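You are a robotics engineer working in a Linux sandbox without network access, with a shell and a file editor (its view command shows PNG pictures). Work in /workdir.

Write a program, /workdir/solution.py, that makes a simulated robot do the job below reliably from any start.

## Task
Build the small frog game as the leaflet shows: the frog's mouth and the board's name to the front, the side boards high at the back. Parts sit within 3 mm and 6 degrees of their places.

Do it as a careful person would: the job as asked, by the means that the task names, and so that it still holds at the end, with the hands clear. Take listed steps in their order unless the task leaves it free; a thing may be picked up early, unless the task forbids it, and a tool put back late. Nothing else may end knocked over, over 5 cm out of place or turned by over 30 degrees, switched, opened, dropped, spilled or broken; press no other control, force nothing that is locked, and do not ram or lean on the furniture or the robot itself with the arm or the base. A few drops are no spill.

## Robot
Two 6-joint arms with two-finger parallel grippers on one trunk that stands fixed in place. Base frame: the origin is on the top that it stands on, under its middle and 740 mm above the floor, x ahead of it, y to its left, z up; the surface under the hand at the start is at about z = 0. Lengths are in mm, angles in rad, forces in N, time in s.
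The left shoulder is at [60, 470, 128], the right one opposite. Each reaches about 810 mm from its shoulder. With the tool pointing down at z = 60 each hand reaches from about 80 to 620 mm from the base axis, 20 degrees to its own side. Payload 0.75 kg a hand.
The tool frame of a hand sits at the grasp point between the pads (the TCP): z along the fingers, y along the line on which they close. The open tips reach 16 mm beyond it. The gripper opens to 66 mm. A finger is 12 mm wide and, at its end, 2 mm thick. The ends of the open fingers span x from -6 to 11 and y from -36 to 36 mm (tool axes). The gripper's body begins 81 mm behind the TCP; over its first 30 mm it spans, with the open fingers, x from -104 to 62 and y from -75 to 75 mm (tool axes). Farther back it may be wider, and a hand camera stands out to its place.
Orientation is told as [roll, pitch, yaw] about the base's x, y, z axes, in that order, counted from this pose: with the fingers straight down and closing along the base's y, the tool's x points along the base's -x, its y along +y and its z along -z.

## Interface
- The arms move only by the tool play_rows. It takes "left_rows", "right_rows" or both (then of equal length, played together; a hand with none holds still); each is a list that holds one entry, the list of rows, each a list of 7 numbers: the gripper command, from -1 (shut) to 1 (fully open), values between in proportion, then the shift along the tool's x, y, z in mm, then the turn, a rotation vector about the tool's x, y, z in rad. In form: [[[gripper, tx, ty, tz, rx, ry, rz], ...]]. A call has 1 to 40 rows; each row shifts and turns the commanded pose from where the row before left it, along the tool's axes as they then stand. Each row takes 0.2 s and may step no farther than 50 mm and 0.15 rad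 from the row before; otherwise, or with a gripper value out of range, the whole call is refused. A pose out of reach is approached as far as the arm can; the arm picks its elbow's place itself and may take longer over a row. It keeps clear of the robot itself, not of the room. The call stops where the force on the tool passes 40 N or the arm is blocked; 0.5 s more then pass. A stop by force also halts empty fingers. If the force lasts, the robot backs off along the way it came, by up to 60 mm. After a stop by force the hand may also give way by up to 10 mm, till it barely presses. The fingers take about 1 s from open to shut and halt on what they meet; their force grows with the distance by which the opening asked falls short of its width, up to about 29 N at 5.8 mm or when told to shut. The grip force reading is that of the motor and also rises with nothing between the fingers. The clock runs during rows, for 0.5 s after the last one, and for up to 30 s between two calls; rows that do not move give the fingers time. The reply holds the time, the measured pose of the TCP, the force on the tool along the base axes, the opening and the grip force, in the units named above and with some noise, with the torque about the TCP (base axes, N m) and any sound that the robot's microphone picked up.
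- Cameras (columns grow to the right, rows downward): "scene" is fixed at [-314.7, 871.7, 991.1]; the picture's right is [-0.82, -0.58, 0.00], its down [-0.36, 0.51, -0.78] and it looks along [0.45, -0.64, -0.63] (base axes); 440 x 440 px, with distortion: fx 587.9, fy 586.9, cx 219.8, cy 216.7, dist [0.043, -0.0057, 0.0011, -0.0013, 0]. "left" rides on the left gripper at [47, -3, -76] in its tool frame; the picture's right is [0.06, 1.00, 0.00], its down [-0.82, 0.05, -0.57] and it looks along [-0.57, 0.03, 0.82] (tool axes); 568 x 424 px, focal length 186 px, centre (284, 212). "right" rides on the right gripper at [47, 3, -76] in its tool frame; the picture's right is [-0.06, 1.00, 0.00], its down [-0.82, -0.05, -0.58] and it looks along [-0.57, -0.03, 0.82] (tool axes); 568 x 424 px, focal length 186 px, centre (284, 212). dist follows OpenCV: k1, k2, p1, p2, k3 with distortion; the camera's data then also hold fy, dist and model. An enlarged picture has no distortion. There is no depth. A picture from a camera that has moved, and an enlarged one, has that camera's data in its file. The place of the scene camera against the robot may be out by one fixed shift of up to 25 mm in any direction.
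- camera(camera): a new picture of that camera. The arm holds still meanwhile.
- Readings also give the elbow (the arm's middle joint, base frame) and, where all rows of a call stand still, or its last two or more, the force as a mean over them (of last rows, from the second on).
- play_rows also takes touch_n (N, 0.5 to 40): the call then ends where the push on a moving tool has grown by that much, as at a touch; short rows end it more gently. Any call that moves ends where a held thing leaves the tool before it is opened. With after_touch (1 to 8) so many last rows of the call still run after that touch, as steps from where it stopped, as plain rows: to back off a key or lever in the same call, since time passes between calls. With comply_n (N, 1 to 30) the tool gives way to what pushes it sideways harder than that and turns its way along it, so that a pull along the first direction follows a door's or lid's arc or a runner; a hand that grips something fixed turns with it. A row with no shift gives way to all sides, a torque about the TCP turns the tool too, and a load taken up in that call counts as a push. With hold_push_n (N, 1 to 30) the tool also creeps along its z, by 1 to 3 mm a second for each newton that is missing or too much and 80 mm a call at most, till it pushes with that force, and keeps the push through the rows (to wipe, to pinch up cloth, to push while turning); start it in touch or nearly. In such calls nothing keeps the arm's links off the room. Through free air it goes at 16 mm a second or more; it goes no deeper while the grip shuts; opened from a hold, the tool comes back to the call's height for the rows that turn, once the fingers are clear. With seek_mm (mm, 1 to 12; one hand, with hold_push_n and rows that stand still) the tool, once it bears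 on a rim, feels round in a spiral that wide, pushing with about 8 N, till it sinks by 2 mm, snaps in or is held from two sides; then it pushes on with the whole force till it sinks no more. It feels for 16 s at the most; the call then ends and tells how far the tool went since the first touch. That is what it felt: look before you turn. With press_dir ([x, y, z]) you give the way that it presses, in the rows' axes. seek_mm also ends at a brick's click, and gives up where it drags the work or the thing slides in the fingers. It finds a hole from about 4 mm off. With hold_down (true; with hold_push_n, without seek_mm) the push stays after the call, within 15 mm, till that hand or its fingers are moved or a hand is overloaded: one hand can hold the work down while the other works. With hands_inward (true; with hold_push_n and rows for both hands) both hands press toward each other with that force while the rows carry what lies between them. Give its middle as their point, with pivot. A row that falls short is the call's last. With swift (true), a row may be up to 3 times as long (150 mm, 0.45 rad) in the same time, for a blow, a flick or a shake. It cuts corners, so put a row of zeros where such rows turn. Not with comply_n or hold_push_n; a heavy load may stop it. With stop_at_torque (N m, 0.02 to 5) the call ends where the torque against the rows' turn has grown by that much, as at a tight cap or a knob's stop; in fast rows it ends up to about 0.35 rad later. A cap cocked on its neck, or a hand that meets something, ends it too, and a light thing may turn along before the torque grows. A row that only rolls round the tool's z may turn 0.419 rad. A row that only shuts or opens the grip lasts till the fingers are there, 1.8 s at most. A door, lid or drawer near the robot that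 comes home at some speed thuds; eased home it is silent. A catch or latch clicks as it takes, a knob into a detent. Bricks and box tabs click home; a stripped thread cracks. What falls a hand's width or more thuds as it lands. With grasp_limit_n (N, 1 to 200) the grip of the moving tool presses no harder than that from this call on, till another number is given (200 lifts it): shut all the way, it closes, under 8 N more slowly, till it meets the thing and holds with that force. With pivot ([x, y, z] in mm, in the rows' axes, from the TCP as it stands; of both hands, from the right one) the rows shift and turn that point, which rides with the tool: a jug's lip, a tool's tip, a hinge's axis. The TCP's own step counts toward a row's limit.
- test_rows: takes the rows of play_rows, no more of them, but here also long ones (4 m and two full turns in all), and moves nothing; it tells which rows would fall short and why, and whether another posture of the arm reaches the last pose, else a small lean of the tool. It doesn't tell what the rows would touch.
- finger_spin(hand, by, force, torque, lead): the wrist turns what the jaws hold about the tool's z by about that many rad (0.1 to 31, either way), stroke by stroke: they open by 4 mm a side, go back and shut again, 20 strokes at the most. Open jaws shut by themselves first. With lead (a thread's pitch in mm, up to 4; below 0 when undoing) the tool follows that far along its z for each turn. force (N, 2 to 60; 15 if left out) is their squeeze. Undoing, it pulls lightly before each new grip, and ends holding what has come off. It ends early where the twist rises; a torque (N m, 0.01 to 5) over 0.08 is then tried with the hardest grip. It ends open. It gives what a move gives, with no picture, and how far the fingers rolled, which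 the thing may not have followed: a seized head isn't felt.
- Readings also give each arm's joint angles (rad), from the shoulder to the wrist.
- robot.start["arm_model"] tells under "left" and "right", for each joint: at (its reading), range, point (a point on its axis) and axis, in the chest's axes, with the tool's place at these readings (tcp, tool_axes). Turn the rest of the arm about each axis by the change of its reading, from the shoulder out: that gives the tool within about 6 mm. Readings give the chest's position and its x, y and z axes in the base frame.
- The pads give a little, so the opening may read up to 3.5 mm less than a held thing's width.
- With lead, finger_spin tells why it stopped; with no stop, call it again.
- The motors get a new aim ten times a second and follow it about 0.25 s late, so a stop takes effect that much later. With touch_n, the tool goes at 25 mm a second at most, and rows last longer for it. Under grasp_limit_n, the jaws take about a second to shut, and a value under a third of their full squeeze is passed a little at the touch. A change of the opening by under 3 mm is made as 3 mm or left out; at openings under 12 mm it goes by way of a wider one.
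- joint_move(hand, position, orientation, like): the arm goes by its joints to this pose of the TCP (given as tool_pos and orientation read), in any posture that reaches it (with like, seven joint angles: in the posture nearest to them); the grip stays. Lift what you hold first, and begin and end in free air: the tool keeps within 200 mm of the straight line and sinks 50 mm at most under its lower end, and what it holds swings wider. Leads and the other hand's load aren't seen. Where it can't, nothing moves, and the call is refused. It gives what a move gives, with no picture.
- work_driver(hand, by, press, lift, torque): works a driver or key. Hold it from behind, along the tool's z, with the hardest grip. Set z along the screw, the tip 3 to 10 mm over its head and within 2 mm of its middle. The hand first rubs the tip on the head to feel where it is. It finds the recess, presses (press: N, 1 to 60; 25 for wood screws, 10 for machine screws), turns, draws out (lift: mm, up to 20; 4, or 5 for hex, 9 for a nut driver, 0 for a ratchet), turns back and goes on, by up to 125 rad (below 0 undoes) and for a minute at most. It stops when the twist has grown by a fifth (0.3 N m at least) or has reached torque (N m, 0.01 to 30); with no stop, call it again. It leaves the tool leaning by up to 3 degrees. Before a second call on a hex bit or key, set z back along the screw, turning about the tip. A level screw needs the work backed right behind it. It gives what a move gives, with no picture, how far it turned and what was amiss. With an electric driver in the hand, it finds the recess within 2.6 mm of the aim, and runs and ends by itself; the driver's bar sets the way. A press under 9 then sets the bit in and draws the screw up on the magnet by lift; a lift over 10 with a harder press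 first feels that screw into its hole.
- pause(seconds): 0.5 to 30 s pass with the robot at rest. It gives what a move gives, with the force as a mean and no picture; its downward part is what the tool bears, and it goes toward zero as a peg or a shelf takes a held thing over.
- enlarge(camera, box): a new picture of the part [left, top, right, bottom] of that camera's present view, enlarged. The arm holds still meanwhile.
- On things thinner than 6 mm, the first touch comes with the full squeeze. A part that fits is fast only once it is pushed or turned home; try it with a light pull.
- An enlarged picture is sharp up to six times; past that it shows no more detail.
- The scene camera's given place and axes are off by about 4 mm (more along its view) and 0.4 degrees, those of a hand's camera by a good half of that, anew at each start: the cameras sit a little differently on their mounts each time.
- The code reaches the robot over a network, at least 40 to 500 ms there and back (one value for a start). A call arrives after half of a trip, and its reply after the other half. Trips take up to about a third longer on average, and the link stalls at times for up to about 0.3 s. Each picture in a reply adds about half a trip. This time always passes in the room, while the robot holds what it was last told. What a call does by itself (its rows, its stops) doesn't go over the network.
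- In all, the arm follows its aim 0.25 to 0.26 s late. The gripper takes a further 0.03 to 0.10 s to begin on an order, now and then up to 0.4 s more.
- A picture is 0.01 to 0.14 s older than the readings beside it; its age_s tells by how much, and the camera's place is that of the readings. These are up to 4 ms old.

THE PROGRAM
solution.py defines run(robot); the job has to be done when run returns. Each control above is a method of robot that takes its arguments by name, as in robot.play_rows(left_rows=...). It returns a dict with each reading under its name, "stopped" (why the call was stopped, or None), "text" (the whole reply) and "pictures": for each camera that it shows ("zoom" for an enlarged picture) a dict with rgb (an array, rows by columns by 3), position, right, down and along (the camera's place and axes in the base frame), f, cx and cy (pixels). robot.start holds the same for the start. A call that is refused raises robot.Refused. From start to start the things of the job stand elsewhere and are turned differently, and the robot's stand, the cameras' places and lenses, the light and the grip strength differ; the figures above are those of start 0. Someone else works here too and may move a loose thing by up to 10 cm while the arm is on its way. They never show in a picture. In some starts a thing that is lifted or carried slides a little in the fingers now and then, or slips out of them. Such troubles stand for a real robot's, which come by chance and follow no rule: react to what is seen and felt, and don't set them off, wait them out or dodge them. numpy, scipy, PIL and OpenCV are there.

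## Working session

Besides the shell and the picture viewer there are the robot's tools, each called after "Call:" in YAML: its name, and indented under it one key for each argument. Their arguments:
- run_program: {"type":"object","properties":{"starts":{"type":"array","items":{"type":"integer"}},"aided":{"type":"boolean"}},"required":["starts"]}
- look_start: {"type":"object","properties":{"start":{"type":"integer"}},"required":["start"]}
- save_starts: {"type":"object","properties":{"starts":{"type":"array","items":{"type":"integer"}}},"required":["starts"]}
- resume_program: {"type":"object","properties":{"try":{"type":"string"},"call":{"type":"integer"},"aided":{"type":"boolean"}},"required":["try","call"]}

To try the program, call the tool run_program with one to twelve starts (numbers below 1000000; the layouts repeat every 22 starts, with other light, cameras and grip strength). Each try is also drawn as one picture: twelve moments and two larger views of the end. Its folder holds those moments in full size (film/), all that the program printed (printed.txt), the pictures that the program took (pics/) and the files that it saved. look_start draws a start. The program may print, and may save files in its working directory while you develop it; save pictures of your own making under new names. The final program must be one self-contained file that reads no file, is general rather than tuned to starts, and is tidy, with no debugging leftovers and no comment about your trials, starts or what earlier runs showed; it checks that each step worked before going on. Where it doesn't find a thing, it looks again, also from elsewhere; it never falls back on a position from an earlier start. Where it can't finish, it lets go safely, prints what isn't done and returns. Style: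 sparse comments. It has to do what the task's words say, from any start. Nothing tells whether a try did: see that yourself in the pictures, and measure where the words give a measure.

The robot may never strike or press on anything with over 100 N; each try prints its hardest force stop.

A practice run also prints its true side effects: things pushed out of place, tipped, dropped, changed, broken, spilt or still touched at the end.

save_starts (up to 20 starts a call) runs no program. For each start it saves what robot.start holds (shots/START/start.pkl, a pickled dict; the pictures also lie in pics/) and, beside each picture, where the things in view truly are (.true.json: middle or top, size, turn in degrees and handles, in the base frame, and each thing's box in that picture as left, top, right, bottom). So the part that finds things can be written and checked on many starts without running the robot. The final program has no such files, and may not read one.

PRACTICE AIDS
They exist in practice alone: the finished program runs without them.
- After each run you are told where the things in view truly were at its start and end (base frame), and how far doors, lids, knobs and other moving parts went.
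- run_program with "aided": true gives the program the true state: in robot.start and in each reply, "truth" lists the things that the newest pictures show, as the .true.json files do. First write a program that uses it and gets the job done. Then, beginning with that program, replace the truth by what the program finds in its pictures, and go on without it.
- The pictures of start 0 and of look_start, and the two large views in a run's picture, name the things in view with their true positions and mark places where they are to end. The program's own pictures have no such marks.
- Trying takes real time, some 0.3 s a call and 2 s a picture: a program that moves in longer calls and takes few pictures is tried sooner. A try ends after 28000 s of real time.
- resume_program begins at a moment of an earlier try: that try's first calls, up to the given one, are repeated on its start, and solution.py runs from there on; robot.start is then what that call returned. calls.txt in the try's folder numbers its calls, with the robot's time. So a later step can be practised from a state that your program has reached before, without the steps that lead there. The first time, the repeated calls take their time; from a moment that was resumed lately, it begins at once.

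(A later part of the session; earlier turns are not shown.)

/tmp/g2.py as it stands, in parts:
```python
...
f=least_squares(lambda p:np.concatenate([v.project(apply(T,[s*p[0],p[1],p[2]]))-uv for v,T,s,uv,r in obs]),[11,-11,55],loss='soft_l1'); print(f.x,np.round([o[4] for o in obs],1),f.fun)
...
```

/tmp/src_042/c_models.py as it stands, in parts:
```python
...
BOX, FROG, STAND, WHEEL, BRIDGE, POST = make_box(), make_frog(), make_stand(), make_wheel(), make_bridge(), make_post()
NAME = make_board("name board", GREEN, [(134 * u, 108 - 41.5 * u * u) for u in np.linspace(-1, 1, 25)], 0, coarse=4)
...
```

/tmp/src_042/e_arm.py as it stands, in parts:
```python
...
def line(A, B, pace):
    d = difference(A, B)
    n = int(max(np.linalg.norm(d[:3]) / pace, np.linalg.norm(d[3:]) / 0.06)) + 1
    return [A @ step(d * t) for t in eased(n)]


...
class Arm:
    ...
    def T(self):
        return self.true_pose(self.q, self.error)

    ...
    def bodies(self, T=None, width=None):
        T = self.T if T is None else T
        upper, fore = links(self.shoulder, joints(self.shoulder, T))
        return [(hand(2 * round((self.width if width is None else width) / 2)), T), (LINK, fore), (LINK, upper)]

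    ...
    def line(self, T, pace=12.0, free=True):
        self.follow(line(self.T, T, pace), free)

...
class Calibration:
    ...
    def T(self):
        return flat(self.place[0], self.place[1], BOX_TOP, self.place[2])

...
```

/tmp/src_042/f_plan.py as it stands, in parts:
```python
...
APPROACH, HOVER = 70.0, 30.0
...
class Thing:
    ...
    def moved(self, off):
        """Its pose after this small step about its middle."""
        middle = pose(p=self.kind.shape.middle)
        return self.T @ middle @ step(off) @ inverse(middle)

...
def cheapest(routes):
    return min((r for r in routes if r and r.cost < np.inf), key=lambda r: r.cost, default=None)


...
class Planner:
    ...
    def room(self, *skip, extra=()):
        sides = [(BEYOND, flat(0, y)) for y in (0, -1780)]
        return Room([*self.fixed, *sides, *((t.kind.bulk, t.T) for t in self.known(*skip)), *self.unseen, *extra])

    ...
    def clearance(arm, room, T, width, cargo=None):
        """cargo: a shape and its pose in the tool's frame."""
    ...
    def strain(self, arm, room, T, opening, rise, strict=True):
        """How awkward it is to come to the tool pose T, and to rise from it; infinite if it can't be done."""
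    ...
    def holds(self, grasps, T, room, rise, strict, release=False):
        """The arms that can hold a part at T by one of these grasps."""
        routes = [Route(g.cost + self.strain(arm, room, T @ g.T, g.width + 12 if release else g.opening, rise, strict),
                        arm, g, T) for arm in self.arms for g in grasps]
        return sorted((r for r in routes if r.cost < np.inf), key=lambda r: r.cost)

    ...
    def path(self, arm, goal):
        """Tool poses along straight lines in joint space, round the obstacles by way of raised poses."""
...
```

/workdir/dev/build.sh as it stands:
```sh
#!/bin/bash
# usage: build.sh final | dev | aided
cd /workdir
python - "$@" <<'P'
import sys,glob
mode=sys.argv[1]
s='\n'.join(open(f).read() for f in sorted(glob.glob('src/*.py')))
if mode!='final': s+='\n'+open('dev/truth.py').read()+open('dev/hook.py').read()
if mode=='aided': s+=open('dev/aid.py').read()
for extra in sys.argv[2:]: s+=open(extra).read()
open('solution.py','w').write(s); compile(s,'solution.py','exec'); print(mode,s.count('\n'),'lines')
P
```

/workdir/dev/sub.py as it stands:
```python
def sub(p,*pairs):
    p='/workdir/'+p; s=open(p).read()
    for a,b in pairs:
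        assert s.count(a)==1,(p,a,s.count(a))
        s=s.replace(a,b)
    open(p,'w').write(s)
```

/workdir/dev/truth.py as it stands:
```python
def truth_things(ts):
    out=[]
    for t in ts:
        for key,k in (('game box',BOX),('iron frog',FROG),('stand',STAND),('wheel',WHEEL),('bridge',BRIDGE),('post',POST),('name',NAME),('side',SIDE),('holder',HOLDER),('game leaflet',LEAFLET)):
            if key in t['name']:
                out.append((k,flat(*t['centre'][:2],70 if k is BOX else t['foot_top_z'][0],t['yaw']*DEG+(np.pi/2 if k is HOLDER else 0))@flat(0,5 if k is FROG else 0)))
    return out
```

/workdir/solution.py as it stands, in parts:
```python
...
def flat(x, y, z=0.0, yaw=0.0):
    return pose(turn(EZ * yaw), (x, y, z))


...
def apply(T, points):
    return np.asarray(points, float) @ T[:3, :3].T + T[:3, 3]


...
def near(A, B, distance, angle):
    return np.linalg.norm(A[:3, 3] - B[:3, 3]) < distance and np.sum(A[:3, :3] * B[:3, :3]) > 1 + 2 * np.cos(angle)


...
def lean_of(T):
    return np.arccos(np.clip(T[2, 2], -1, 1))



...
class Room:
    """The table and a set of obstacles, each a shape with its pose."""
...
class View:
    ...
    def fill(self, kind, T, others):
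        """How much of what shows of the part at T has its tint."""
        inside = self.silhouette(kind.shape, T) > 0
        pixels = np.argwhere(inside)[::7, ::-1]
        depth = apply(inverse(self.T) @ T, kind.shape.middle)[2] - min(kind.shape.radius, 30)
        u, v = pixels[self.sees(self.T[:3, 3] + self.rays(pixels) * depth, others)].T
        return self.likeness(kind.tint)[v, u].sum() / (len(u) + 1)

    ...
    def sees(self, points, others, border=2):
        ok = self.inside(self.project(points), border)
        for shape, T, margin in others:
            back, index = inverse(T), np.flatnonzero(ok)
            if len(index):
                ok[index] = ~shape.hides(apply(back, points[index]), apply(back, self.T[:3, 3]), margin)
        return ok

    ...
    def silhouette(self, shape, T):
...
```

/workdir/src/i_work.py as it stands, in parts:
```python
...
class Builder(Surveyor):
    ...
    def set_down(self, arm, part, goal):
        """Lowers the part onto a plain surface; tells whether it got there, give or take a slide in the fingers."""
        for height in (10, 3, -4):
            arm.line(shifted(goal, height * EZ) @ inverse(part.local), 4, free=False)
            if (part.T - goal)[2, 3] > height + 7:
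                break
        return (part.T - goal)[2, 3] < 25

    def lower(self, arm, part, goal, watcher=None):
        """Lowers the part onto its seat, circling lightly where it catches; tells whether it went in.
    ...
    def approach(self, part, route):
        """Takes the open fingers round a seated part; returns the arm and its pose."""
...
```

```bash
cd /workdir; dev/build.sh final; awk 'length>124 {print FILENAME": "FNR": "length": "$0}' src/*.py | cut -c1-200; grep -n "#" solution.py | grep -v "# ----"; python -m pyflakes solution.py 2>&1 | head; python - <<'E'
import ast,re,collections
s=open('/workdir/solution.py').read(); t=ast.parse(s)
names=[n.name for n in ast.walk(t) if isinstance(n,(ast.FunctionDef,ast.ClassDef))]+[x.id for n in t.body if isinstance(n,ast.Assign) for tg in n.targets for x in ast.walk(tg) if isinstance(x,ast.Name)]
print('unused:',[n for n in set(names) if len(re.findall(r'\b'+n+r'\b',s))<2])
print(re.findall(r'open\(|pickle|truth|os\.',s))
E
```

```text
final 1994 lines
src/c_models.py: 36: 125:         self.name, self.shape, self.tint, self.turns, self.depth, self.play = name, shape, tint, turns, depth, np.array(play)
src/c_models.py: 61: 126:                 if abs(line[2]) < 0.5 and lift < 8 and Room([(gripper, tool)]).clearance(self.shape, np.eye(4), 1, False) > 0:
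src/c_models.py: 130: 125:     holds += [pinch(pose(turn(EX * a), (0, 0, 15)) @ flat(0, 0, 13), 2.2, 22, 4, tip=9, firm=False) for a in (0.785, -0.785)]
src/e_arm.py: 160: 131:         self.take(self.robot.joint_move(hand=self.side, position=T[:3, 3].tolist(), orientation=angles.tolist(), like=self.angles))
src/f_plan.py: 144: 129:         takers = sorted((r for goal, _ in goals for r in self.holds(firm, goal, room, rise, strict, True)), key=lambda r: r.cost)
src/f_plan.py: 192: 131:             routes += [Route(h.cost + self.strain(h.arm, room, T @ h.grasp.T, h.grasp.width + 12, HOVER, False), h.arm, h.grasp, T)
src/f_plan.py: 249: 138:                 if cost < np.inf and self.clearance(t.arm, Room(h.arm.bodies(T @ h.grasp.T, 30)), T @ t.grasp.T, 30) > min(apart - 1, 18):
src/g_sight.py: 142: 134:             rounds.append(([shifted(pivoted(part.T, holder.T[:3, :3] @ turn((roll, a, 0)) @ holder.T[:3, :3].T, middle), down * slide)
src/h_survey.py: 62: 132:             return max((refine(rough, LEAFLET.shape, T, doubt, hiding, (8, 6, 4, 3, 2), T) for T in guesses), key=lambda f: f.merit)
src/h_survey.py: 91: 125:             cover |= outline & ~cv2.erode(view.silhouette(BOX.shape, box), np.ones((7, 7))) if shape is BOX.bulk else outline
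src/h_survey.py: 123: 135:         confirmed = any(k is kind and not near(eye, view.T, 40, np.pi) and near(T @ flat(0, 0, 0, 2 * np.pi * n / k.turns), F, 9, 0.25)
src/h_survey.py: 127: 131:                 or not (confirmed or fit.share > 0.74 and fit.share * fill > (0.45 if kind is NAME else 0.55) and lean_of(T) < 0.3)
src/h_survey.py: 147: 134:                 if view.sees(apply(part.T, part.kind.bulk.skin), others).mean() > 0.7 and view.fill(part.kind, part.T, others) < 0.15:
src/h_survey.py: 163: 125:                         fit.share * view.fill(kind, fit.T, others) > (0.18 if self.vain_scans or fit.count > 180 else 0.27)):
src/i_work.py: 64: 126:         if not near(part.T, planned, 25, 0.3) or self.strain(arm, room, part.T @ grasp.T, grasp.opening, 30, False) == np.inf:
src/i_work.py: 174: 130:             down = self.lower(arm, part, goal, None if watcher is arm else watcher) if seating else self.set_down(arm, part, goal)
src/i_work.py: 242: 126:         arm, _ = self.approach(part, cheapest(self.holds(part.kind.twists, part.moved(off), self.room(part), 0, False, True)))
204:# Each part's origin is the middle of its underside; the box's is the middle of its top, its front toward -y.
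211:# A tint weighs a pixel's lightness, redness and yellowness; the two figures are where it begins and is full.
381:# The leaflet's steps, each with its seats in the box's frame.
703:    # Joint offsets, the camera's seat, the shoulder's seat, the bending of shoulder and elbow, and a local rest.
1378:            # Its arch looks much the same when turned, so a turn has to show clearly.
1646:PROP_LEAN = 8.8 * DEG  # the fingers taper by 6 degrees
python3.13: No module named pyflakes
unused: ['run']
[]
```

```bash
cd /workdir && ls && wc -l solution.py src/*.py && awk 'length>124 {print FILENAME": "FNR": "length}' src/*.py && cat dev/build.sh && cat dev/check.py
```

```text
dev
pics
runs
shots
solution.py
src
start0
  1994 solution.py
    92 src/a_geometry.py
   107 src/b_shapes.py
   183 src/c_models.py
   228 src/d_vision.py
   303 src/e_arm.py
   321 src/f_plan.py
   187 src/g_sight.py
   211 src/h_survey.py
   354 src/i_work.py
  3980 total
src/c_models.py: 36: 125
src/c_models.py: 61: 126
src/c_models.py: 130: 125
src/e_arm.py: 160: 131
src/f_plan.py: 144: 129
src/f_plan.py: 192: 131
src/f_plan.py: 249: 138
src/g_sight.py: 142: 134
src/h_survey.py: 62: 132
src/h_survey.py: 91: 125
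src/h_survey.py: 123: 135
src/h_survey.py: 127: 131
src/h_survey.py: 147: 134
src/h_survey.py: 163: 125
src/i_work.py: 64: 126
src/i_work.py: 174: 130
src/i_work.py: 242: 126
#!/bin/bash
# usage: build.sh final | dev | aided
cd /workdir
python - "$@" <<'P'
import sys,glob
mode=sys.argv[1]
s='\n'.join(open(f).read() for f in sorted(glob.glob('src/*.py')))
if mode!='final': s+='\n'+open('dev/truth.py').read()+open('dev/hook.py').read()
if mode=='aided': s+=open('dev/aid.py').read()
for extra in sys.argv[2:]: s+=open(extra).read()
open('solution.py','w').write(s); compile(s,'solution.py','exec'); print(mode,s.count('\n'),'lines')
P
"""check.py RUN... : deviations of the true end poses (END line of aided logs), or of pasted 'truly, at the end' lines on stdin."""
import sys,re,glob,numpy as np
S={'frog':[(0,7,100,0,360)],'stand':[(0,-65,92,0,180)],'wheel':[(0,-65,103,0,180)],'bridge':[(x,-60,89,0,180) for x in (92,-92)],
   'post':[(x,y,105,0,90) for x in (143,-143) for y in (118,-118)],'name':[(0,118,124,0,360)],'side':[(x,0,104,90,360) for x in (143,-143)]}
def check(ts):
    b=next(t for t in ts if 'game box' in t[0]); a=np.radians(b[2]); R=np.array([[np.cos(a),np.sin(a)],[-np.sin(a),np.cos(a)]]); out=[]; n=0
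    for name,c,yaw,tilt in ts:
        k=next((k for k in S if (' '+k) in name and 'game' not in name and 'holder' not in name),None)
        if not k: continue
        n+=1; p=np.r_[R@(np.array(c[:2])-b[1][:2]),c[2]]; s=min(S[k],key=lambda s:np.linalg.norm(p-s[:3]))
        d=np.linalg.norm(p-s[:3]); dy=(yaw-b[2]-s[3]+s[4]/2)%s[4]-s[4]/2
        out.append((k,d,dy,tilt))
    worst=max(out,key=lambda o:o[1]); wy=max(out,key=lambda o:abs(o[2])); wt=max(out,key=lambda o:o[3])
    return f'{n} parts; worst shift {worst[0]} {worst[1]:.1f}; yaw {wy[0]} {wy[2]:.0f}; tilt {wt[0]} {wt[3]} | '+' '.join(f'{k[:2]}{d:.1f}' for k,d,_,_ in out)
if sys.argv[1:]:
    for r in sorted(f for a in sys.argv[1:] for f in glob.glob(f'/workdir/runs/{a}*/log.txt')):
        l=[x for x in open(r) if ' END ' in x][0]; print(r.split('/')[-2],check(eval(l.split(' END ')[1])))
else:
    for l in sys.stdin:
        ts=[(n.strip(),eval(c),float(y),0) for n,c,y in re.findall(r'([a-z ]+) middle (\[.*?\]), turned (-?[\d.]+)',l)]
        if ts: print(check(ts))
```

```bash
cd /workdir && cp solution.py /tmp/sol_before_wrap.py && awk 'length>124 {print FILENAME":"FNR":"$0}' src/*.py
```

```text
src/c_models.py:36:        self.name, self.shape, self.tint, self.turns, self.depth, self.play = name, shape, tint, turns, depth, np.array(play)
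src/c_models.py:61:                if abs(line[2]) < 0.5 and lift < 8 and Room([(gripper, tool)]).clearance(self.shape, np.eye(4), 1, False) > 0:
src/c_models.py:130:    holds += [pinch(pose(turn(EX * a), (0, 0, 15)) @ flat(0, 0, 13), 2.2, 22, 4, tip=9, firm=False) for a in (0.785, -0.785)]
src/e_arm.py:160:        self.take(self.robot.joint_move(hand=self.side, position=T[:3, 3].tolist(), orientation=angles.tolist(), like=self.angles))
src/f_plan.py:144:        takers = sorted((r for goal, _ in goals for r in self.holds(firm, goal, room, rise, strict, True)), key=lambda r: r.cost)
src/f_plan.py:192:            routes += [Route(h.cost + self.strain(h.arm, room, T @ h.grasp.T, h.grasp.width + 12, HOVER, False), h.arm, h.grasp, T)
src/f_plan.py:249:                if cost < np.inf and self.clearance(t.arm, Room(h.arm.bodies(T @ h.grasp.T, 30)), T @ t.grasp.T, 30) > min(apart - 1, 18):
src/g_sight.py:142:            rounds.append(([shifted(pivoted(part.T, holder.T[:3, :3] @ turn((roll, a, 0)) @ holder.T[:3, :3].T, middle), down * slide)
src/h_survey.py:62:            return max((refine(rough, LEAFLET.shape, T, doubt, hiding, (8, 6, 4, 3, 2), T) for T in guesses), key=lambda f: f.merit)
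src/h_survey.py:91:            cover |= outline & ~cv2.erode(view.silhouette(BOX.shape, box), np.ones((7, 7))) if shape is BOX.bulk else outline
src/h_survey.py:123:        confirmed = any(k is kind and not near(eye, view.T, 40, np.pi) and near(T @ flat(0, 0, 0, 2 * np.pi * n / k.turns), F, 9, 0.25)
src/h_survey.py:127:                or not (confirmed or fit.share > 0.74 and fit.share * fill > (0.45 if kind is NAME else 0.55) and lean_of(T) < 0.3)
src/h_survey.py:147:                if view.sees(apply(part.T, part.kind.bulk.skin), others).mean() > 0.7 and view.fill(part.kind, part.T, others) < 0.15:
src/h_survey.py:163:                        fit.share * view.fill(kind, fit.T, others) > (0.18 if self.vain_scans or fit.count > 180 else 0.27)):
src/i_work.py:64:        if not near(part.T, planned, 25, 0.3) or self.strain(arm, room, part.T @ grasp.T, grasp.opening, 30, False) == np.inf:
src/i_work.py:174:            down = self.lower(arm, part, goal, None if watcher is arm else watcher) if seating else self.set_down(arm, part, goal)
src/i_work.py:242:        arm, _ = self.approach(part, cheapest(self.holds(part.kind.twists, part.moved(off), self.room(part), 0, False, True)))
```

```bash
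cd /workdir && cat dev/sub.py && cat src/i_work.py
```

```text
def sub(p,*pairs):
    p='/workdir/'+p; s=open(p).read()
    for a,b in pairs:
        assert s.count(a)==1,(p,a,s.count(a))
        s=s.replace(a,b)
    open(p,'w').write(s)

# -------------------------------------------------------------------- work

PATIENCE = 20
STRAIGHT = np.array([1.4] * 3 + [4.7 * DEG] * 3)
PROP_LEAN = 8.8 * DEG  # the fingers taper by 6 degrees


def holding(arm, width):
    return 0.35 * width < arm.width < width + 4


class Builder(Surveyor):
    """Takes the parts to their seats."""

    def __init__(self, robot):
        super().__init__(robot)
        self.surveyed, self.box_lost, self.aim = False, False, None
        self.inspected, self.squared = [], []

    def check_box(self, arm):
        if not self.sight_box(arm):
            self.box_lost = True
            raise Trouble("the box isn't where it was")

    def enter(self, arm, T):
        """Takes the open fingers round a part, to the tool pose T."""
        if not arm.reaches(T):
            raise Trouble("that grasp is too near the robot")
        before = backed(T, 45)
        arm.line(before)
        arm.settle(before, 2, tries=3)
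        arm.follow(line(before, T, 6))
        if arm.settle(T, 1.5, tries=4) > 3.5:
            raise Trouble("the hand doesn't get round the part")

    def take(self, arm, part, grasp):
        self.enter(arm, part.T @ grasp.T)
        off = difference(arm.T, part.T @ grasp.T) * (1, 0, 1, 0, 1, 0)
        arm.grip(0)
        if not holding(arm, grasp.width):
            self.let_go(arm, grasp.opening)
            raise Trouble(f"the {part.kind.name} was missed")
        part.carrier, part.local, part.grasp = arm, step(off) @ inverse(grasp.T), grasp

    def let_go(self, arm, opening):
        arm.relax()
        arm.grip(min(opening, FULL_OPEN))
        arm.friction.unsettle(0.005)
        arm.line(backed(arm.T, APPROACH), 8)

    def pick(self, part, route):
        arm, grasp, planned = route.arm, route.grasp, part.T
        self.aim = arm, planned @ grasp.T
        self.rest(self.partner(arm))
        arm.opening = grasp.opening
        self.travel(arm, backed(planned @ grasp.T, APPROACH))
        if part.carrier is self.box:
            self.sight_box(arm)
        if not self.sight_standing(arm, part):
            self.lose(part)
            raise Trouble(f"the {part.kind.name} isn't where it was")
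        room = self.room(part)
        if not near(part.T, planned, 25, 0.3) or self.strain(arm, room, part.T @ grasp.T, grasp.opening, 30, False) == np.inf:
            raise Trouble(f"the {part.kind.name} has moved")
        self.take(arm, part, grasp)
        arm.friction.unsettle(0.008)
        rise = next((h for h in (80, 55) if self.strain(arm, room, arm.T, part.width, h, False) < np.inf), 30)
        arm.line(shifted(arm.T, rise * (part.T[:3, 2] if part.kind in BOARDS else EZ)), 8)

    def hand_over(self, board, route):
        giver, taker, grasp = route.arm, route.taker.arm, route.taker.grasp
        self.aim = giver, route.goal @ inverse(board.local)
        self.rest(taker)
        self.travel(*self.aim)
        self.face(taker, board)
        if not self.sight_held(taker, board):
            raise Trouble("the board isn't seen in the hand")
        T = board.T @ grasp.T
        if (self.strain(taker, self.room(board), T, grasp.opening, 0, False) == np.inf
                or min(self.clearance(taker, Room(giver.bodies()), backed(T, d), 30) for d in (0, APPROACH)) < 10):
            raise Trouble("the board has shifted in the hand")
        self.aim = taker, T
        taker.opening = grasp.opening
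        self.travel(taker, backed(T, APPROACH))
        self.take(taker, board, grasp)
        self.let_go(giver, grasp.opening)
        self.rest(giver)

    def set_down(self, arm, part, goal):
        """Lowers the part onto a plain surface; tells whether it got there, give or take a slide in the fingers."""
        for height in (10, 3, -4):
            arm.line(shifted(goal, height * EZ) @ inverse(part.local), 4, free=False)
            if (part.T - goal)[2, 3] > height + 7:
                break
        return (part.T - goal)[2, 3] < 25

    def lower(self, arm, part, goal, watcher=None):
        """Lowers the part onto its seat, circling lightly where it catches; tells whether it went in.
        A board that catches turns in the fingers, so it's watched, and circles past the posts' tops and feet."""
        centre, lever, depth = np.zeros(2), 4 * max(part.kind.ends[1, 0], 60), part.kind.depth

        def tool(height, x=0.0, y=0.0, yaw=0.0):
            return goal @ flat(centre[0] + x, centre[1] + y, height, yaw) @ inverse(part.local)

        def sink(top, bottom):
            arm.follow(line(tool(top), tool(bottom), 3), free=False)

        def circle(top, bottom, radius):
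            angles = np.arange(1, 25) * np.pi / 4
            arm.follow([tool(z, r * np.cos(a), r * np.sin(a), r * np.sin(0.6 * a) / lever) for z, a, r in
                        zip(np.linspace(top, bottom, 24), angles, radius * np.sin(angles / 6))], free=False)

        arm.follow(line(arm.T, tool(depth + 3), 4))
        arm.settle(tool(depth + 3), 1, apply(part.local, part.kind.ends), tries=2)
        last, rounds = depth + 3, [(3, 0), (4, 1.5), (5, 3), (6, 4), (7, 4), (5, 4.5), (8, 4.5)]
        for stage in (depth - 7, depth - 19) if watcher else (*np.arange(depth - 7, 1, -12), -4):
            if watcher and last > depth:
                circle(depth + 1, depth - 4, 3)
                circle(depth - 4, depth - 10, 4)
            else:
                sink(last, stage)
            while (off := difference(goal, part.T))[2] > max(stage, 0) + (2.5 if last > depth else 4):
                if not rounds:
                    return False
                radius, push = rounds.pop(0)
                centre[:] = np.clip(centre - 0.6 * np.clip(off[:2], -3, 3), -4, 4)
                height = max(stage, off[2] - 8) - push
                circle(height, height, radius)
            last = stage
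        if not watcher:
            return np.hypot(*off[:2]) < 4.5
        if self.tipped(watcher, part):
            return False
        centre[:] = 0
        sink(last, POST_FOOT + 6)
        circle(POST_FOOT + 6, POST_FOOT - 14, 3)
        sink(POST_FOOT - 14, -2)
        return True

    def place(self, part, route):
        arm, kind, seating = route.arm, part.kind, route.seat is not None
        depth = kind.depth * seating
        seat = inverse(self.box.T) @ route.goal
        on_box = route.goal[2, 3] > BOX_TOP - 1

        def hover(height):
            return shifted(self.box.T @ seat, height * EZ) @ inverse(part.local)

        self.aim = arm, hover(0)
        watcher = self.partner(arm) if kind in BOARDS else arm
        self.rest(self.partner(arm))
        self.travel(arm, hover(depth + HOVER))
        self.box.nudge_box()
        if watcher is not arm:
            self.face(watcher, part)
        watched = watcher is not arm and self.sight_box(watcher)
        for looks in range(4):
            if on_box:
                (self.sight_box if watched else self.check_box)(arm)
            if not self.sight_held(watcher, part) and seating:
                raise Trouble(f"the {kind.name} isn't seen in the hand")
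            if looks and near(arm.T, hover(depth + 10), 9, 0.05):
                break
            if not near(arm.T, hover(depth + 10), 70, 0.15) or self.strain(
                    arm, self.room(part), hover(0), part.width + 12, depth + 10, False) == np.inf:
                self.aim = None
                raise Trouble(f"the {kind.name} has shifted in the hand")
            arm.settle(hover(depth + 10), 2, tries=2)
        if not arm.reaches(hover(0)):
            raise Trouble("that place is too near the robot")
        try:
            goal = self.box.T @ seat
            down = self.lower(arm, part, goal, None if watcher is arm else watcher) if seating else self.set_down(arm, part, goal)
        except Stopped:
            down = False
        if not down:
            rise = route.goal[2, 3] + depth + 10 - apply(part.T, kind.bulk.corners)[:, 2].min()
            arm.follow(line(arm.T, shifted(arm.T, rise * EZ), 5), free=False)
            raise Trouble(f"the {kind.name} won't go in")
        part.put(self.box.T @ seat, self.box if on_box else None)
        part.seat = route.seat
        self.let_go(arm, part.width + 12)
        if seating:
            self.trim(part, 0 if kind is WHEEL else 3, watcher)
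        elif lean_of(route.goal) > 0.05:
            self.lose(part)

    def trim(self, part, tries, arm=None):
        """Checks a seated part and sets it straight, till it is or that many tries have gone on it."""
        while (out := np.abs(off := self.inspect(part, arm)) > STRAIGHT).any() and self.squared.count(part) < tries:
            self.squared.append(part)
            if out[0] or out[5]:
                arm = self.square(part, off)
            if part.kind is WHEEL:
                self.prop(part)
                arm = None

    def inspect(self, part, arm=None):
        """Looks, from up to three sides, whether the part is on its seat, and tells how it lies in its play there."""
        kind, middle, fits = part.kind, pose(p=part.kind.shape.middle), []
        board = kind in BOARDS
        for slant in ((None, 0.9, -0.9) if board else (None, 0.4, -0.4))[arm is None:]:
            arm = arm if slant is None else self.close_look(kind, part.T, slant, part)
            if arm and self.sight_box(arm):
                rounds = [[part.moved(a * kind.play) for a in ((0, 0.15, -0.15) if kind.play.any() else (0,))],
                          [part.moved(np.array([0, 0, z, 0, pitch, 0])) for z in np.arange(4, kind.depth + 4, 6)
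                           for pitch in ((0, 0.09, -0.09) if board else (0,))]]
                fits.append(self.sight([arm], part, [(r, GROOVED if board else SEATED) for r in rounds], 12))
                off = difference(part.T @ middle, fits[-1].T @ middle)
                seen = fits[-1].share > (0.35 if board else 0.5)
                if seen and near(step(off * (1, 1, 1, *(1 - kind.play[3:]))), np.eye(4), 6, 6 * DEG):
                    return off * kind.play
                if board and fits[-1].share > 0.75:
                    break
        else:
            if len(fits) < 2:
                return np.zeros(6)
        fit = max(fits, key=lambda f: f.merit)
        if fit.share > 0.55:
            part.put(fit.T, self.box)
            part.seat = None
        else:
            self.lose(part)
        raise Trouble(f"the {kind.name} doesn't sit right")

    def approach(self, part, route):
        """Takes the open fingers round a seated part; returns the arm and its pose."""
        if route is None:
            raise Trouble(f"no way to set the {part.kind.name} straight")
        arm, T = self.aim = route.arm, route.goal @ route.grasp.T
        on_box = inverse(self.box.T) @ T
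        self.rest(self.partner(arm))
        arm.opening = route.grasp.width + 12
        self.travel(arm, backed(T, APPROACH))
        self.check_box(arm)
        self.enter(arm, self.box.T @ on_box)
        return arm, self.box.T @ on_box

    def square(self, part, off):
        """Grips a part that is off in its seat's play, and takes it to the middle."""
        arm, _ = self.approach(part, cheapest(self.holds(part.kind.twists, part.moved(off), self.room(part), 0, False, True)))
        opening = arm.opening
        arm.grip(0)
        arm.settle(part.T @ inverse(part.moved(off)) @ arm.T, 0.8, tries=2, free=False)
        self.let_go(arm, opening)
        return arm

    def prop(self, wheel):
        """Pushes the wheel upright with the flat of a finger, and its axle to the side of the slot, where it can't roll."""
        room, pushes = self.room(wheel), {}
        for sign in (1, -1):
            push = 12.5 * sign * np.cross(wheel.T[:3, 0], EZ)
            for route in self.holds(WHEEL.twists, wheel.moved(np.eye(6)[3] * sign * PROP_LEAN), room, 0, False, True):
                if self.clearance(route.arm, room, shifted(route.goal @ route.grasp.T, push), 54) > 1:
                    pushes[route] = push
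        route = cheapest(pushes)
        arm, T = self.approach(wheel, route)
        arm.line(shifted(T, pushes[route]), 1.5, free=False)
        arm.grip(54)
        arm.line(T, 3, free=False)
        arm.line(backed(T, APPROACH), 8)
        arm.robot.pause(seconds=4)

    def free_seats(self):
        steps = [(kind, [s for s in seats if not any(t.seat is s for t in self.things)]) for kind, seats in STEPS]
        return [(kind, seats) for kind, seats in steps if seats]

    def advance(self):
        """Does the next thing that is due; tells whether the job is done."""
        due, unchecked = self.free_seats(), [t for t in self.things if t.seat is not None and t not in self.inspected]
        if not self.surveyed:
            self.survey()
            self.surveyed = True
        elif self.box_lost:
            self.find_box()
            self.box_lost = False
        elif self.lost is not None:
            self.scan()
        elif due:
            kind, seats = due[0]
            parts = [t for t in self.loose() if t.kind is kind]
            if not parts:
                self.lost = self.box.T[:3, 3]
                return False
            self.unseen = [item for item in self.unseen if item[0] is not LOW_THINGS]
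            route, part = self.next_move(kind, seats) or (None, parts[0])
            if route is None:
                if not any(map(self.load, self.arms)):
                    self.lose(part)
                raise Trouble(f"no way to bring the {kind.name} to its seat")
            if part.carrier not in self.arms:
                self.pick(part, route)
            (self.hand_over if route.taker else self.place)(part, route)
        else:
            for part in sorted(unchecked, key=lambda t: t.kind is WHEEL):
                self.trim(part, 6)
                self.inspected.append(part)
            for arm in self.arms:
                self.rest(arm)
            return True
        return False

    def recover(self):
        """Notes what has left a hand, and draws an empty hand back from what it's close to."""
        for arm in self.arms:
            part = self.load(arm)
            arm.relax()
            if part and not holding(arm, part.width):
                print(f"the {part.kind.name} has slipped out of the hand")
                self.lose(part)
            if not self.load(arm):
                arm.grip(FULL_OPEN if part else max(arm.opening, min(arm.width + 12, FULL_OPEN)))
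                if self.clearance(arm, self.room(), arm.T, arm.width) < 12 and arm.slack(backed(arm.T, 55)) > 0:
                    arm.line(backed(arm.T, 55), 8)

    def put_down(self, arm):
        part = self.load(arm)
        if part:
            room = self.room(part)
            T = next(T for poses in self.stops(part, room, rest=on_tips(np.eye(4), part.hold.grasp)) for T in poses
                     if self.strain(arm, room, T @ inverse(part.local), part.width + 12, HOVER, False) < np.inf)
            self.travel(arm, shifted(T @ inverse(part.local), HOVER * EZ))
            self.set_down(arm, part, T)
            part.put(T)
            self.let_go(arm, part.width + 12)
        self.rest(arm)

    def attempt(self, action, *arguments):
        self.aim = None
        try:
            return action(*arguments)
        except (Trouble, StopIteration, self.arms[0].robot.Refused) as trouble:
            print(trouble)
            self.failures += [self.aim] if self.aim else []
            if action != self.recover:
                self.attempt(self.recover)
            return False

    def build(self):
        most, tries = 0, 0
        while tries < PATIENCE and self.vain_scans < 4:
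            if self.attempt(self.advance):
                print("the frog game is built")
                return
            seated = sum(t.seat is not None for t in self.things)
            most, tries = max(most, seated), 0 if seated > most else tries + 1
        for arm in self.arms:
            self.attempt(self.put_down, arm)
        print("not in place:", ", ".join(f"{len(seats)} x {kind.name}" for kind, seats in self.free_seats()) or "unchecked")


def run(robot):
    Builder(robot).build()
```

```bash
cd /workdir && for s in c_models.py:35,37 c_models.py:60,62 c_models.py:129,131 e_arm.py:158,161 f_plan.py:143,145 f_plan.py:191,194 f_plan.py:248,251 g_sight.py:141,144 h_survey.py:60,63 h_survey.py:90,92 h_survey.py:122,129 h_survey.py:146,148 h_survey.py:162,164; do echo "--- $s"; sed -n "${s#*:}p" src/${s%:*}; done
```

```text
--- c_models.py:35,37
                 sides=(), handles=()):
        self.name, self.shape, self.tint, self.turns, self.depth, self.play = name, shape, tint, turns, depth, np.array(play)
        self.rests, self.handles = [np.eye(4)] + [self.laid(unit(np.array(side))) for side in sides], handles
--- c_models.py:60,62
                tool = inverse(T) @ shifted(g.T, lift * EZ)
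                if abs(line[2]) < 0.5 and lift < 8 and Room([(gripper, tool)]).clearance(self.shape, np.eye(4), 1, False) > 0:
                    grasps.append(Grasp(tool, width, g.opening, 20 * lean_of(self.laid(tool[:3, 2], SET_TILT)), False))
--- c_models.py:129,131
    holds = [pinch(flat(0, 0, 22), 30, 52)]
    holds += [pinch(pose(turn(EX * a), (0, 0, 15)) @ flat(0, 0, 13), 2.2, 22, 4, tip=9, firm=False) for a in (0.785, -0.785)]
    return Kind("paddle wheel", shape, [block((-23, 23), (-15, 15), (0, 30)), block((-36, 36), (-3, 3), (12, 18))],
--- e_arm.py:158,161
        self.adrift, T = False, shifted(self.read, 10 * EZ)
        angles = Rotation.from_matrix(T[:3, :3] @ DOWN).as_euler("xyz")
        self.take(self.robot.joint_move(hand=self.side, position=T[:3, 3].tolist(), orientation=angles.tolist(), like=self.angles))
        self.command = T
--- f_plan.py:143,145
        firm = [g for g in kind.grasps if g.firm]
        takers = sorted((r for goal, _ in goals for r in self.holds(firm, goal, room, rise, strict, True)), key=lambda r: r.cost)
        if kind in BOARDS:
--- f_plan.py:191,194
            stops = self.stops(part, room, 40, on_tips(part.kind.laid(h.grasp.T[:3, 2], SET_TILT), h.grasp))
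            routes += [Route(h.cost + self.strain(h.arm, room, T @ h.grasp.T, h.grasp.width + 12, HOVER, False), h.arm, h.grasp, T)
                       for poses in itertools.islice(stops, 200) for T in poses
                       if held or part.fallen or not near(T, part.T, 100, np.pi)]
--- f_plan.py:248,251
            for T, cost in zip(places, strains(h) + strains(t) + max(25 - apart, 0)):
                if cost < np.inf and self.clearance(t.arm, Room(h.arm.bodies(T @ h.grasp.T, 30)), T @ t.grasp.T, 30) > min(apart - 1, 18):
                    routes.append(Route(10 + h.cost + t.cost + cost, h.arm, h.grasp, T, taker=t))
            if len(routes) > 20:
--- g_sight.py:141,144
            middle = apply(part.T, part.kind.shape.middle)
            rounds.append(([shifted(pivoted(part.T, holder.T[:3, :3] @ turn((roll, a, 0)) @ holder.T[:3, :3].T, middle), down * slide)
                            for slide in (0, 10) for a in (0, 0.25, -0.25) for roll in (0.2, -0.2, 0.45, -0.45, 0.7, -0.7)],
                           into @ TWISTED @ into.T))
--- h_survey.py:60,63

        def best(guesses):
            return max((refine(rough, LEAFLET.shape, T, doubt, hiding, (8, 6, 4, 3, 2), T) for T in guesses), key=lambda f: f.merit)

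--- h_survey.py:90,92
            outline = cv2.dilate(view.silhouette(shape, T), np.ones((9, 9)))
            cover |= outline & ~cv2.erode(view.silhouette(BOX.shape, box), np.ones((7, 7))) if shape is BOX.bulk else outline
        like = cv2.resize(view.likeness(tint) * (cover == 0), None, fx=0.25, fy=0.25, interpolation=cv2.INTER_AREA)
--- h_survey.py:122,129
        upper = kind.bulk.skin[apply(T, kind.bulk.skin)[:, 2] >= apply(T, kind.shape.middle)[2]]
        confirmed = any(k is kind and not near(eye, view.T, 40, np.pi) and near(T @ flat(0, 0, 0, 2 * np.pi * n / k.turns), F, 9, 0.25)
                        for k, F, eye in self.hints for n in range(k.turns))
        self.hints.append((kind, T, view.T))
        if (not self.missing(kind) or fit.share < (0.8 if kind in BOARDS else 0.62) or fit.count < 100 or fill < 0.25
                or not (confirmed or fit.share > 0.74 and fit.share * fill > (0.45 if kind is NAME else 0.55) and lean_of(T) < 0.3)
                or view.sees(apply(T, upper), others).mean() < 0.85):
            return False
--- h_survey.py:146,148
                others = self.blockers(part, arm)
                if view.sees(apply(part.T, part.kind.bulk.skin), others).mean() > 0.7 and view.fill(part.kind, part.T, others) < 0.15:
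                    part.local = part.carrier = None
--- h_survey.py:162,164
                if not self.admit(view, others, kind, fit) and fit.count > 40 and (
                        fit.share * view.fill(kind, fit.T, others) > (0.18 if self.vain_scans or fit.count > 180 else 0.27)):
                    leads.append((fit.merit, kind, fit.T))
```

```bash
cd /workdir && python - <<'P'
import sys; sys.path.insert(0,'dev')
from sub import sub
sub('src/c_models.py',
 ("""        self.name, self.shape, self.tint, self.turns, self.depth, self.play = name, shape, tint, turns, depth, np.array(play)
""","""        self.name, self.shape, self.tint = name, shape, tint
        self.turns, self.depth, self.play = turns, depth, np.array(play)
"""),
 ("""                if abs(line[2]) < 0.5 and lift < 8 and Room([(gripper, tool)]).clearance(self.shape, np.eye(4), 1, False) > 0:
""","""                if (abs(line[2]) < 0.5 and lift < 8
                        and Room([(gripper, tool)]).clearance(self.shape, np.eye(4), 1, False) > 0):
"""),
 ("""2.2, 22, 4, tip=9, firm=False) for a in (0.785, -0.785)]
""","""2.2, 22, 4, tip=9, firm=False)
              for a in (0.785, -0.785)]
"""))
sub('src/e_arm.py',("""orientation=angles.tolist(), like=self.angles))
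""","""orientation=angles.tolist(),
                                        like=self.angles))
"""))
sub('src/f_plan.py',
 ("""self.holds(firm, goal, room, rise, strict, True)), key=lambda r: r.cost)
""","""self.holds(firm, goal, room, rise, strict, True)),
                        key=lambda r: r.cost)
"""),
 ("""h.grasp.width + 12, HOVER, False), h.arm, h.grasp, T)
""","""h.grasp.width + 12, HOVER, False),
                             h.arm, h.grasp, T)
"""),
 ("""                if cost < np.inf and self.clearance(t.arm, Room(h.arm.bodies(T @ h.grasp.T, 30)), T @ t.grasp.T, 30) > min(apart - 1, 18):
""","""                if cost < np.inf and self.clearance(
                        t.arm, Room(h.arm.bodies(T @ h.grasp.T, 30)), T @ t.grasp.T, 30) > min(apart - 1, 18):
"""))
sub('src/g_sight.py',("""holder.T[:3, :3].T, middle), down * slide)
""","""holder.T[:3, :3].T, middle),
                                    down * slide)
"""))
sub('src/h_survey.py',
 ("""(8, 6, 4, 3, 2), T) for T in guesses), key=lambda f: f.merit)
""","""(8, 6, 4, 3, 2), T) for T in guesses),
                       key=lambda f: f.merit)
"""),
 ("""            cover |= outline & ~cv2.erode(view.silhouette(BOX.shape, box), np.ones((7, 7))) if shape is BOX.bulk else outline
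""","""            cover |= (outline & ~cv2.erode(view.silhouette(BOX.shape, box), np.ones((7, 7))) if shape is BOX.bulk
                      else outline)
"""),
 ("""40, np.pi) and near(T @ flat(0, 0, 0, 2 * np.pi * n / k.turns), F, 9, 0.25)
""","""40, np.pi)
                        and near(T @ flat(0, 0, 0, 2 * np.pi * n / k.turns), F, 9, 0.25)
"""),
 ("""(0.45 if kind is NAME else 0.55) and lean_of(T) < 0.3)
""","""(0.45 if kind is NAME else 0.55)
                        and lean_of(T) < 0.3)
"""),
 ("""                if view.sees(apply(part.T, part.kind.bulk.skin), others).mean() > 0.7 and view.fill(part.kind, part.T, others) < 0.15:
""","""                if (view.sees(apply(part.T, part.kind.bulk.skin), others).mean() > 0.7
                        and view.fill(part.kind, part.T, others) < 0.15):
"""),
 ("""                        fit.share * view.fill(kind, fit.T, others) > (0.18 if self.vain_scans or fit.count > 180 else 0.27)):
""","""                        fit.share * view.fill(kind, fit.T, others)
                        > (0.18 if self.vain_scans or fit.count > 180 else 0.27)):
"""))
sub('src/i_work.py',
 ("""        if not near(part.T, planned, 25, 0.3) or self.strain(arm, room, part.T @ grasp.T, grasp.opening, 30, False) == np.inf:
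""","""        if (not near(part.T, planned, 25, 0.3)
                or self.strain(arm, room, part.T @ grasp.T, grasp.opening, 30, False) == np.inf):
"""),
 ("""            down = self.lower(arm, part, goal, None if watcher is arm else watcher) if seating else self.set_down(arm, part, goal)
""","""            down = (self.lower(arm, part, goal, None if watcher is arm else watcher) if seating
                    else self.set_down(arm, part, goal))
"""),
 ("""        arm, _ = self.approach(part, cheapest(self.holds(part.kind.twists, part.moved(off), self.room(part), 0, False, True)))
""","""        routes = self.holds(part.kind.twists, part.moved(off), self.room(part), 0, False, True)
        arm, _ = self.approach(part, cheapest(routes))
"""))
P
dev/build.sh final && awk 'length>124' solution.py | wc -l && python - <<'P'
import ast,difflib
a=ast.unparse(ast.parse(open('/tmp/sol_before_wrap.py').read())).splitlines(); b=ast.unparse(ast.parse(open('/workdir/solution.py').read())).splitlines()
for l in difflib.unified_diff(a,b,lineterm='',n=0): print(l)
P
grep -n "open(\|truth\|pickle\|import " solution.py; cp solution.py /tmp/final_v1.py; cp -r src /tmp/src_v1
```

```text
final 2011 lines
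0
--- 
+++ 
@@ -193 +193,2 @@
-        self.name, self.shape, self.tint, self.turns, self.depth, self.play = (name, shape, tint, turns, depth, np.array(play))
+        self.name, self.shape, self.tint = (name, shape, tint)
+        self.turns, self.depth, self.play = (turns, depth, np.array(play))
@@ -1682 +1683,2 @@
-        arm, _ = self.approach(part, cheapest(self.holds(part.kind.twists, part.moved(off), self.room(part), 0, False, True)))
+        routes = self.holds(part.kind.twists, part.moved(off), self.room(part), 0, False, True)
+        arm, _ = self.approach(part, cheapest(routes))
2:import functools
3:import itertools
4:import re
6:import cv2
7:import numpy as np
8:from scipy.sparse.csgraph import dijkstra
9:from scipy.spatial import ConvexHull
10:from scipy.spatial.transform import Rotation
```

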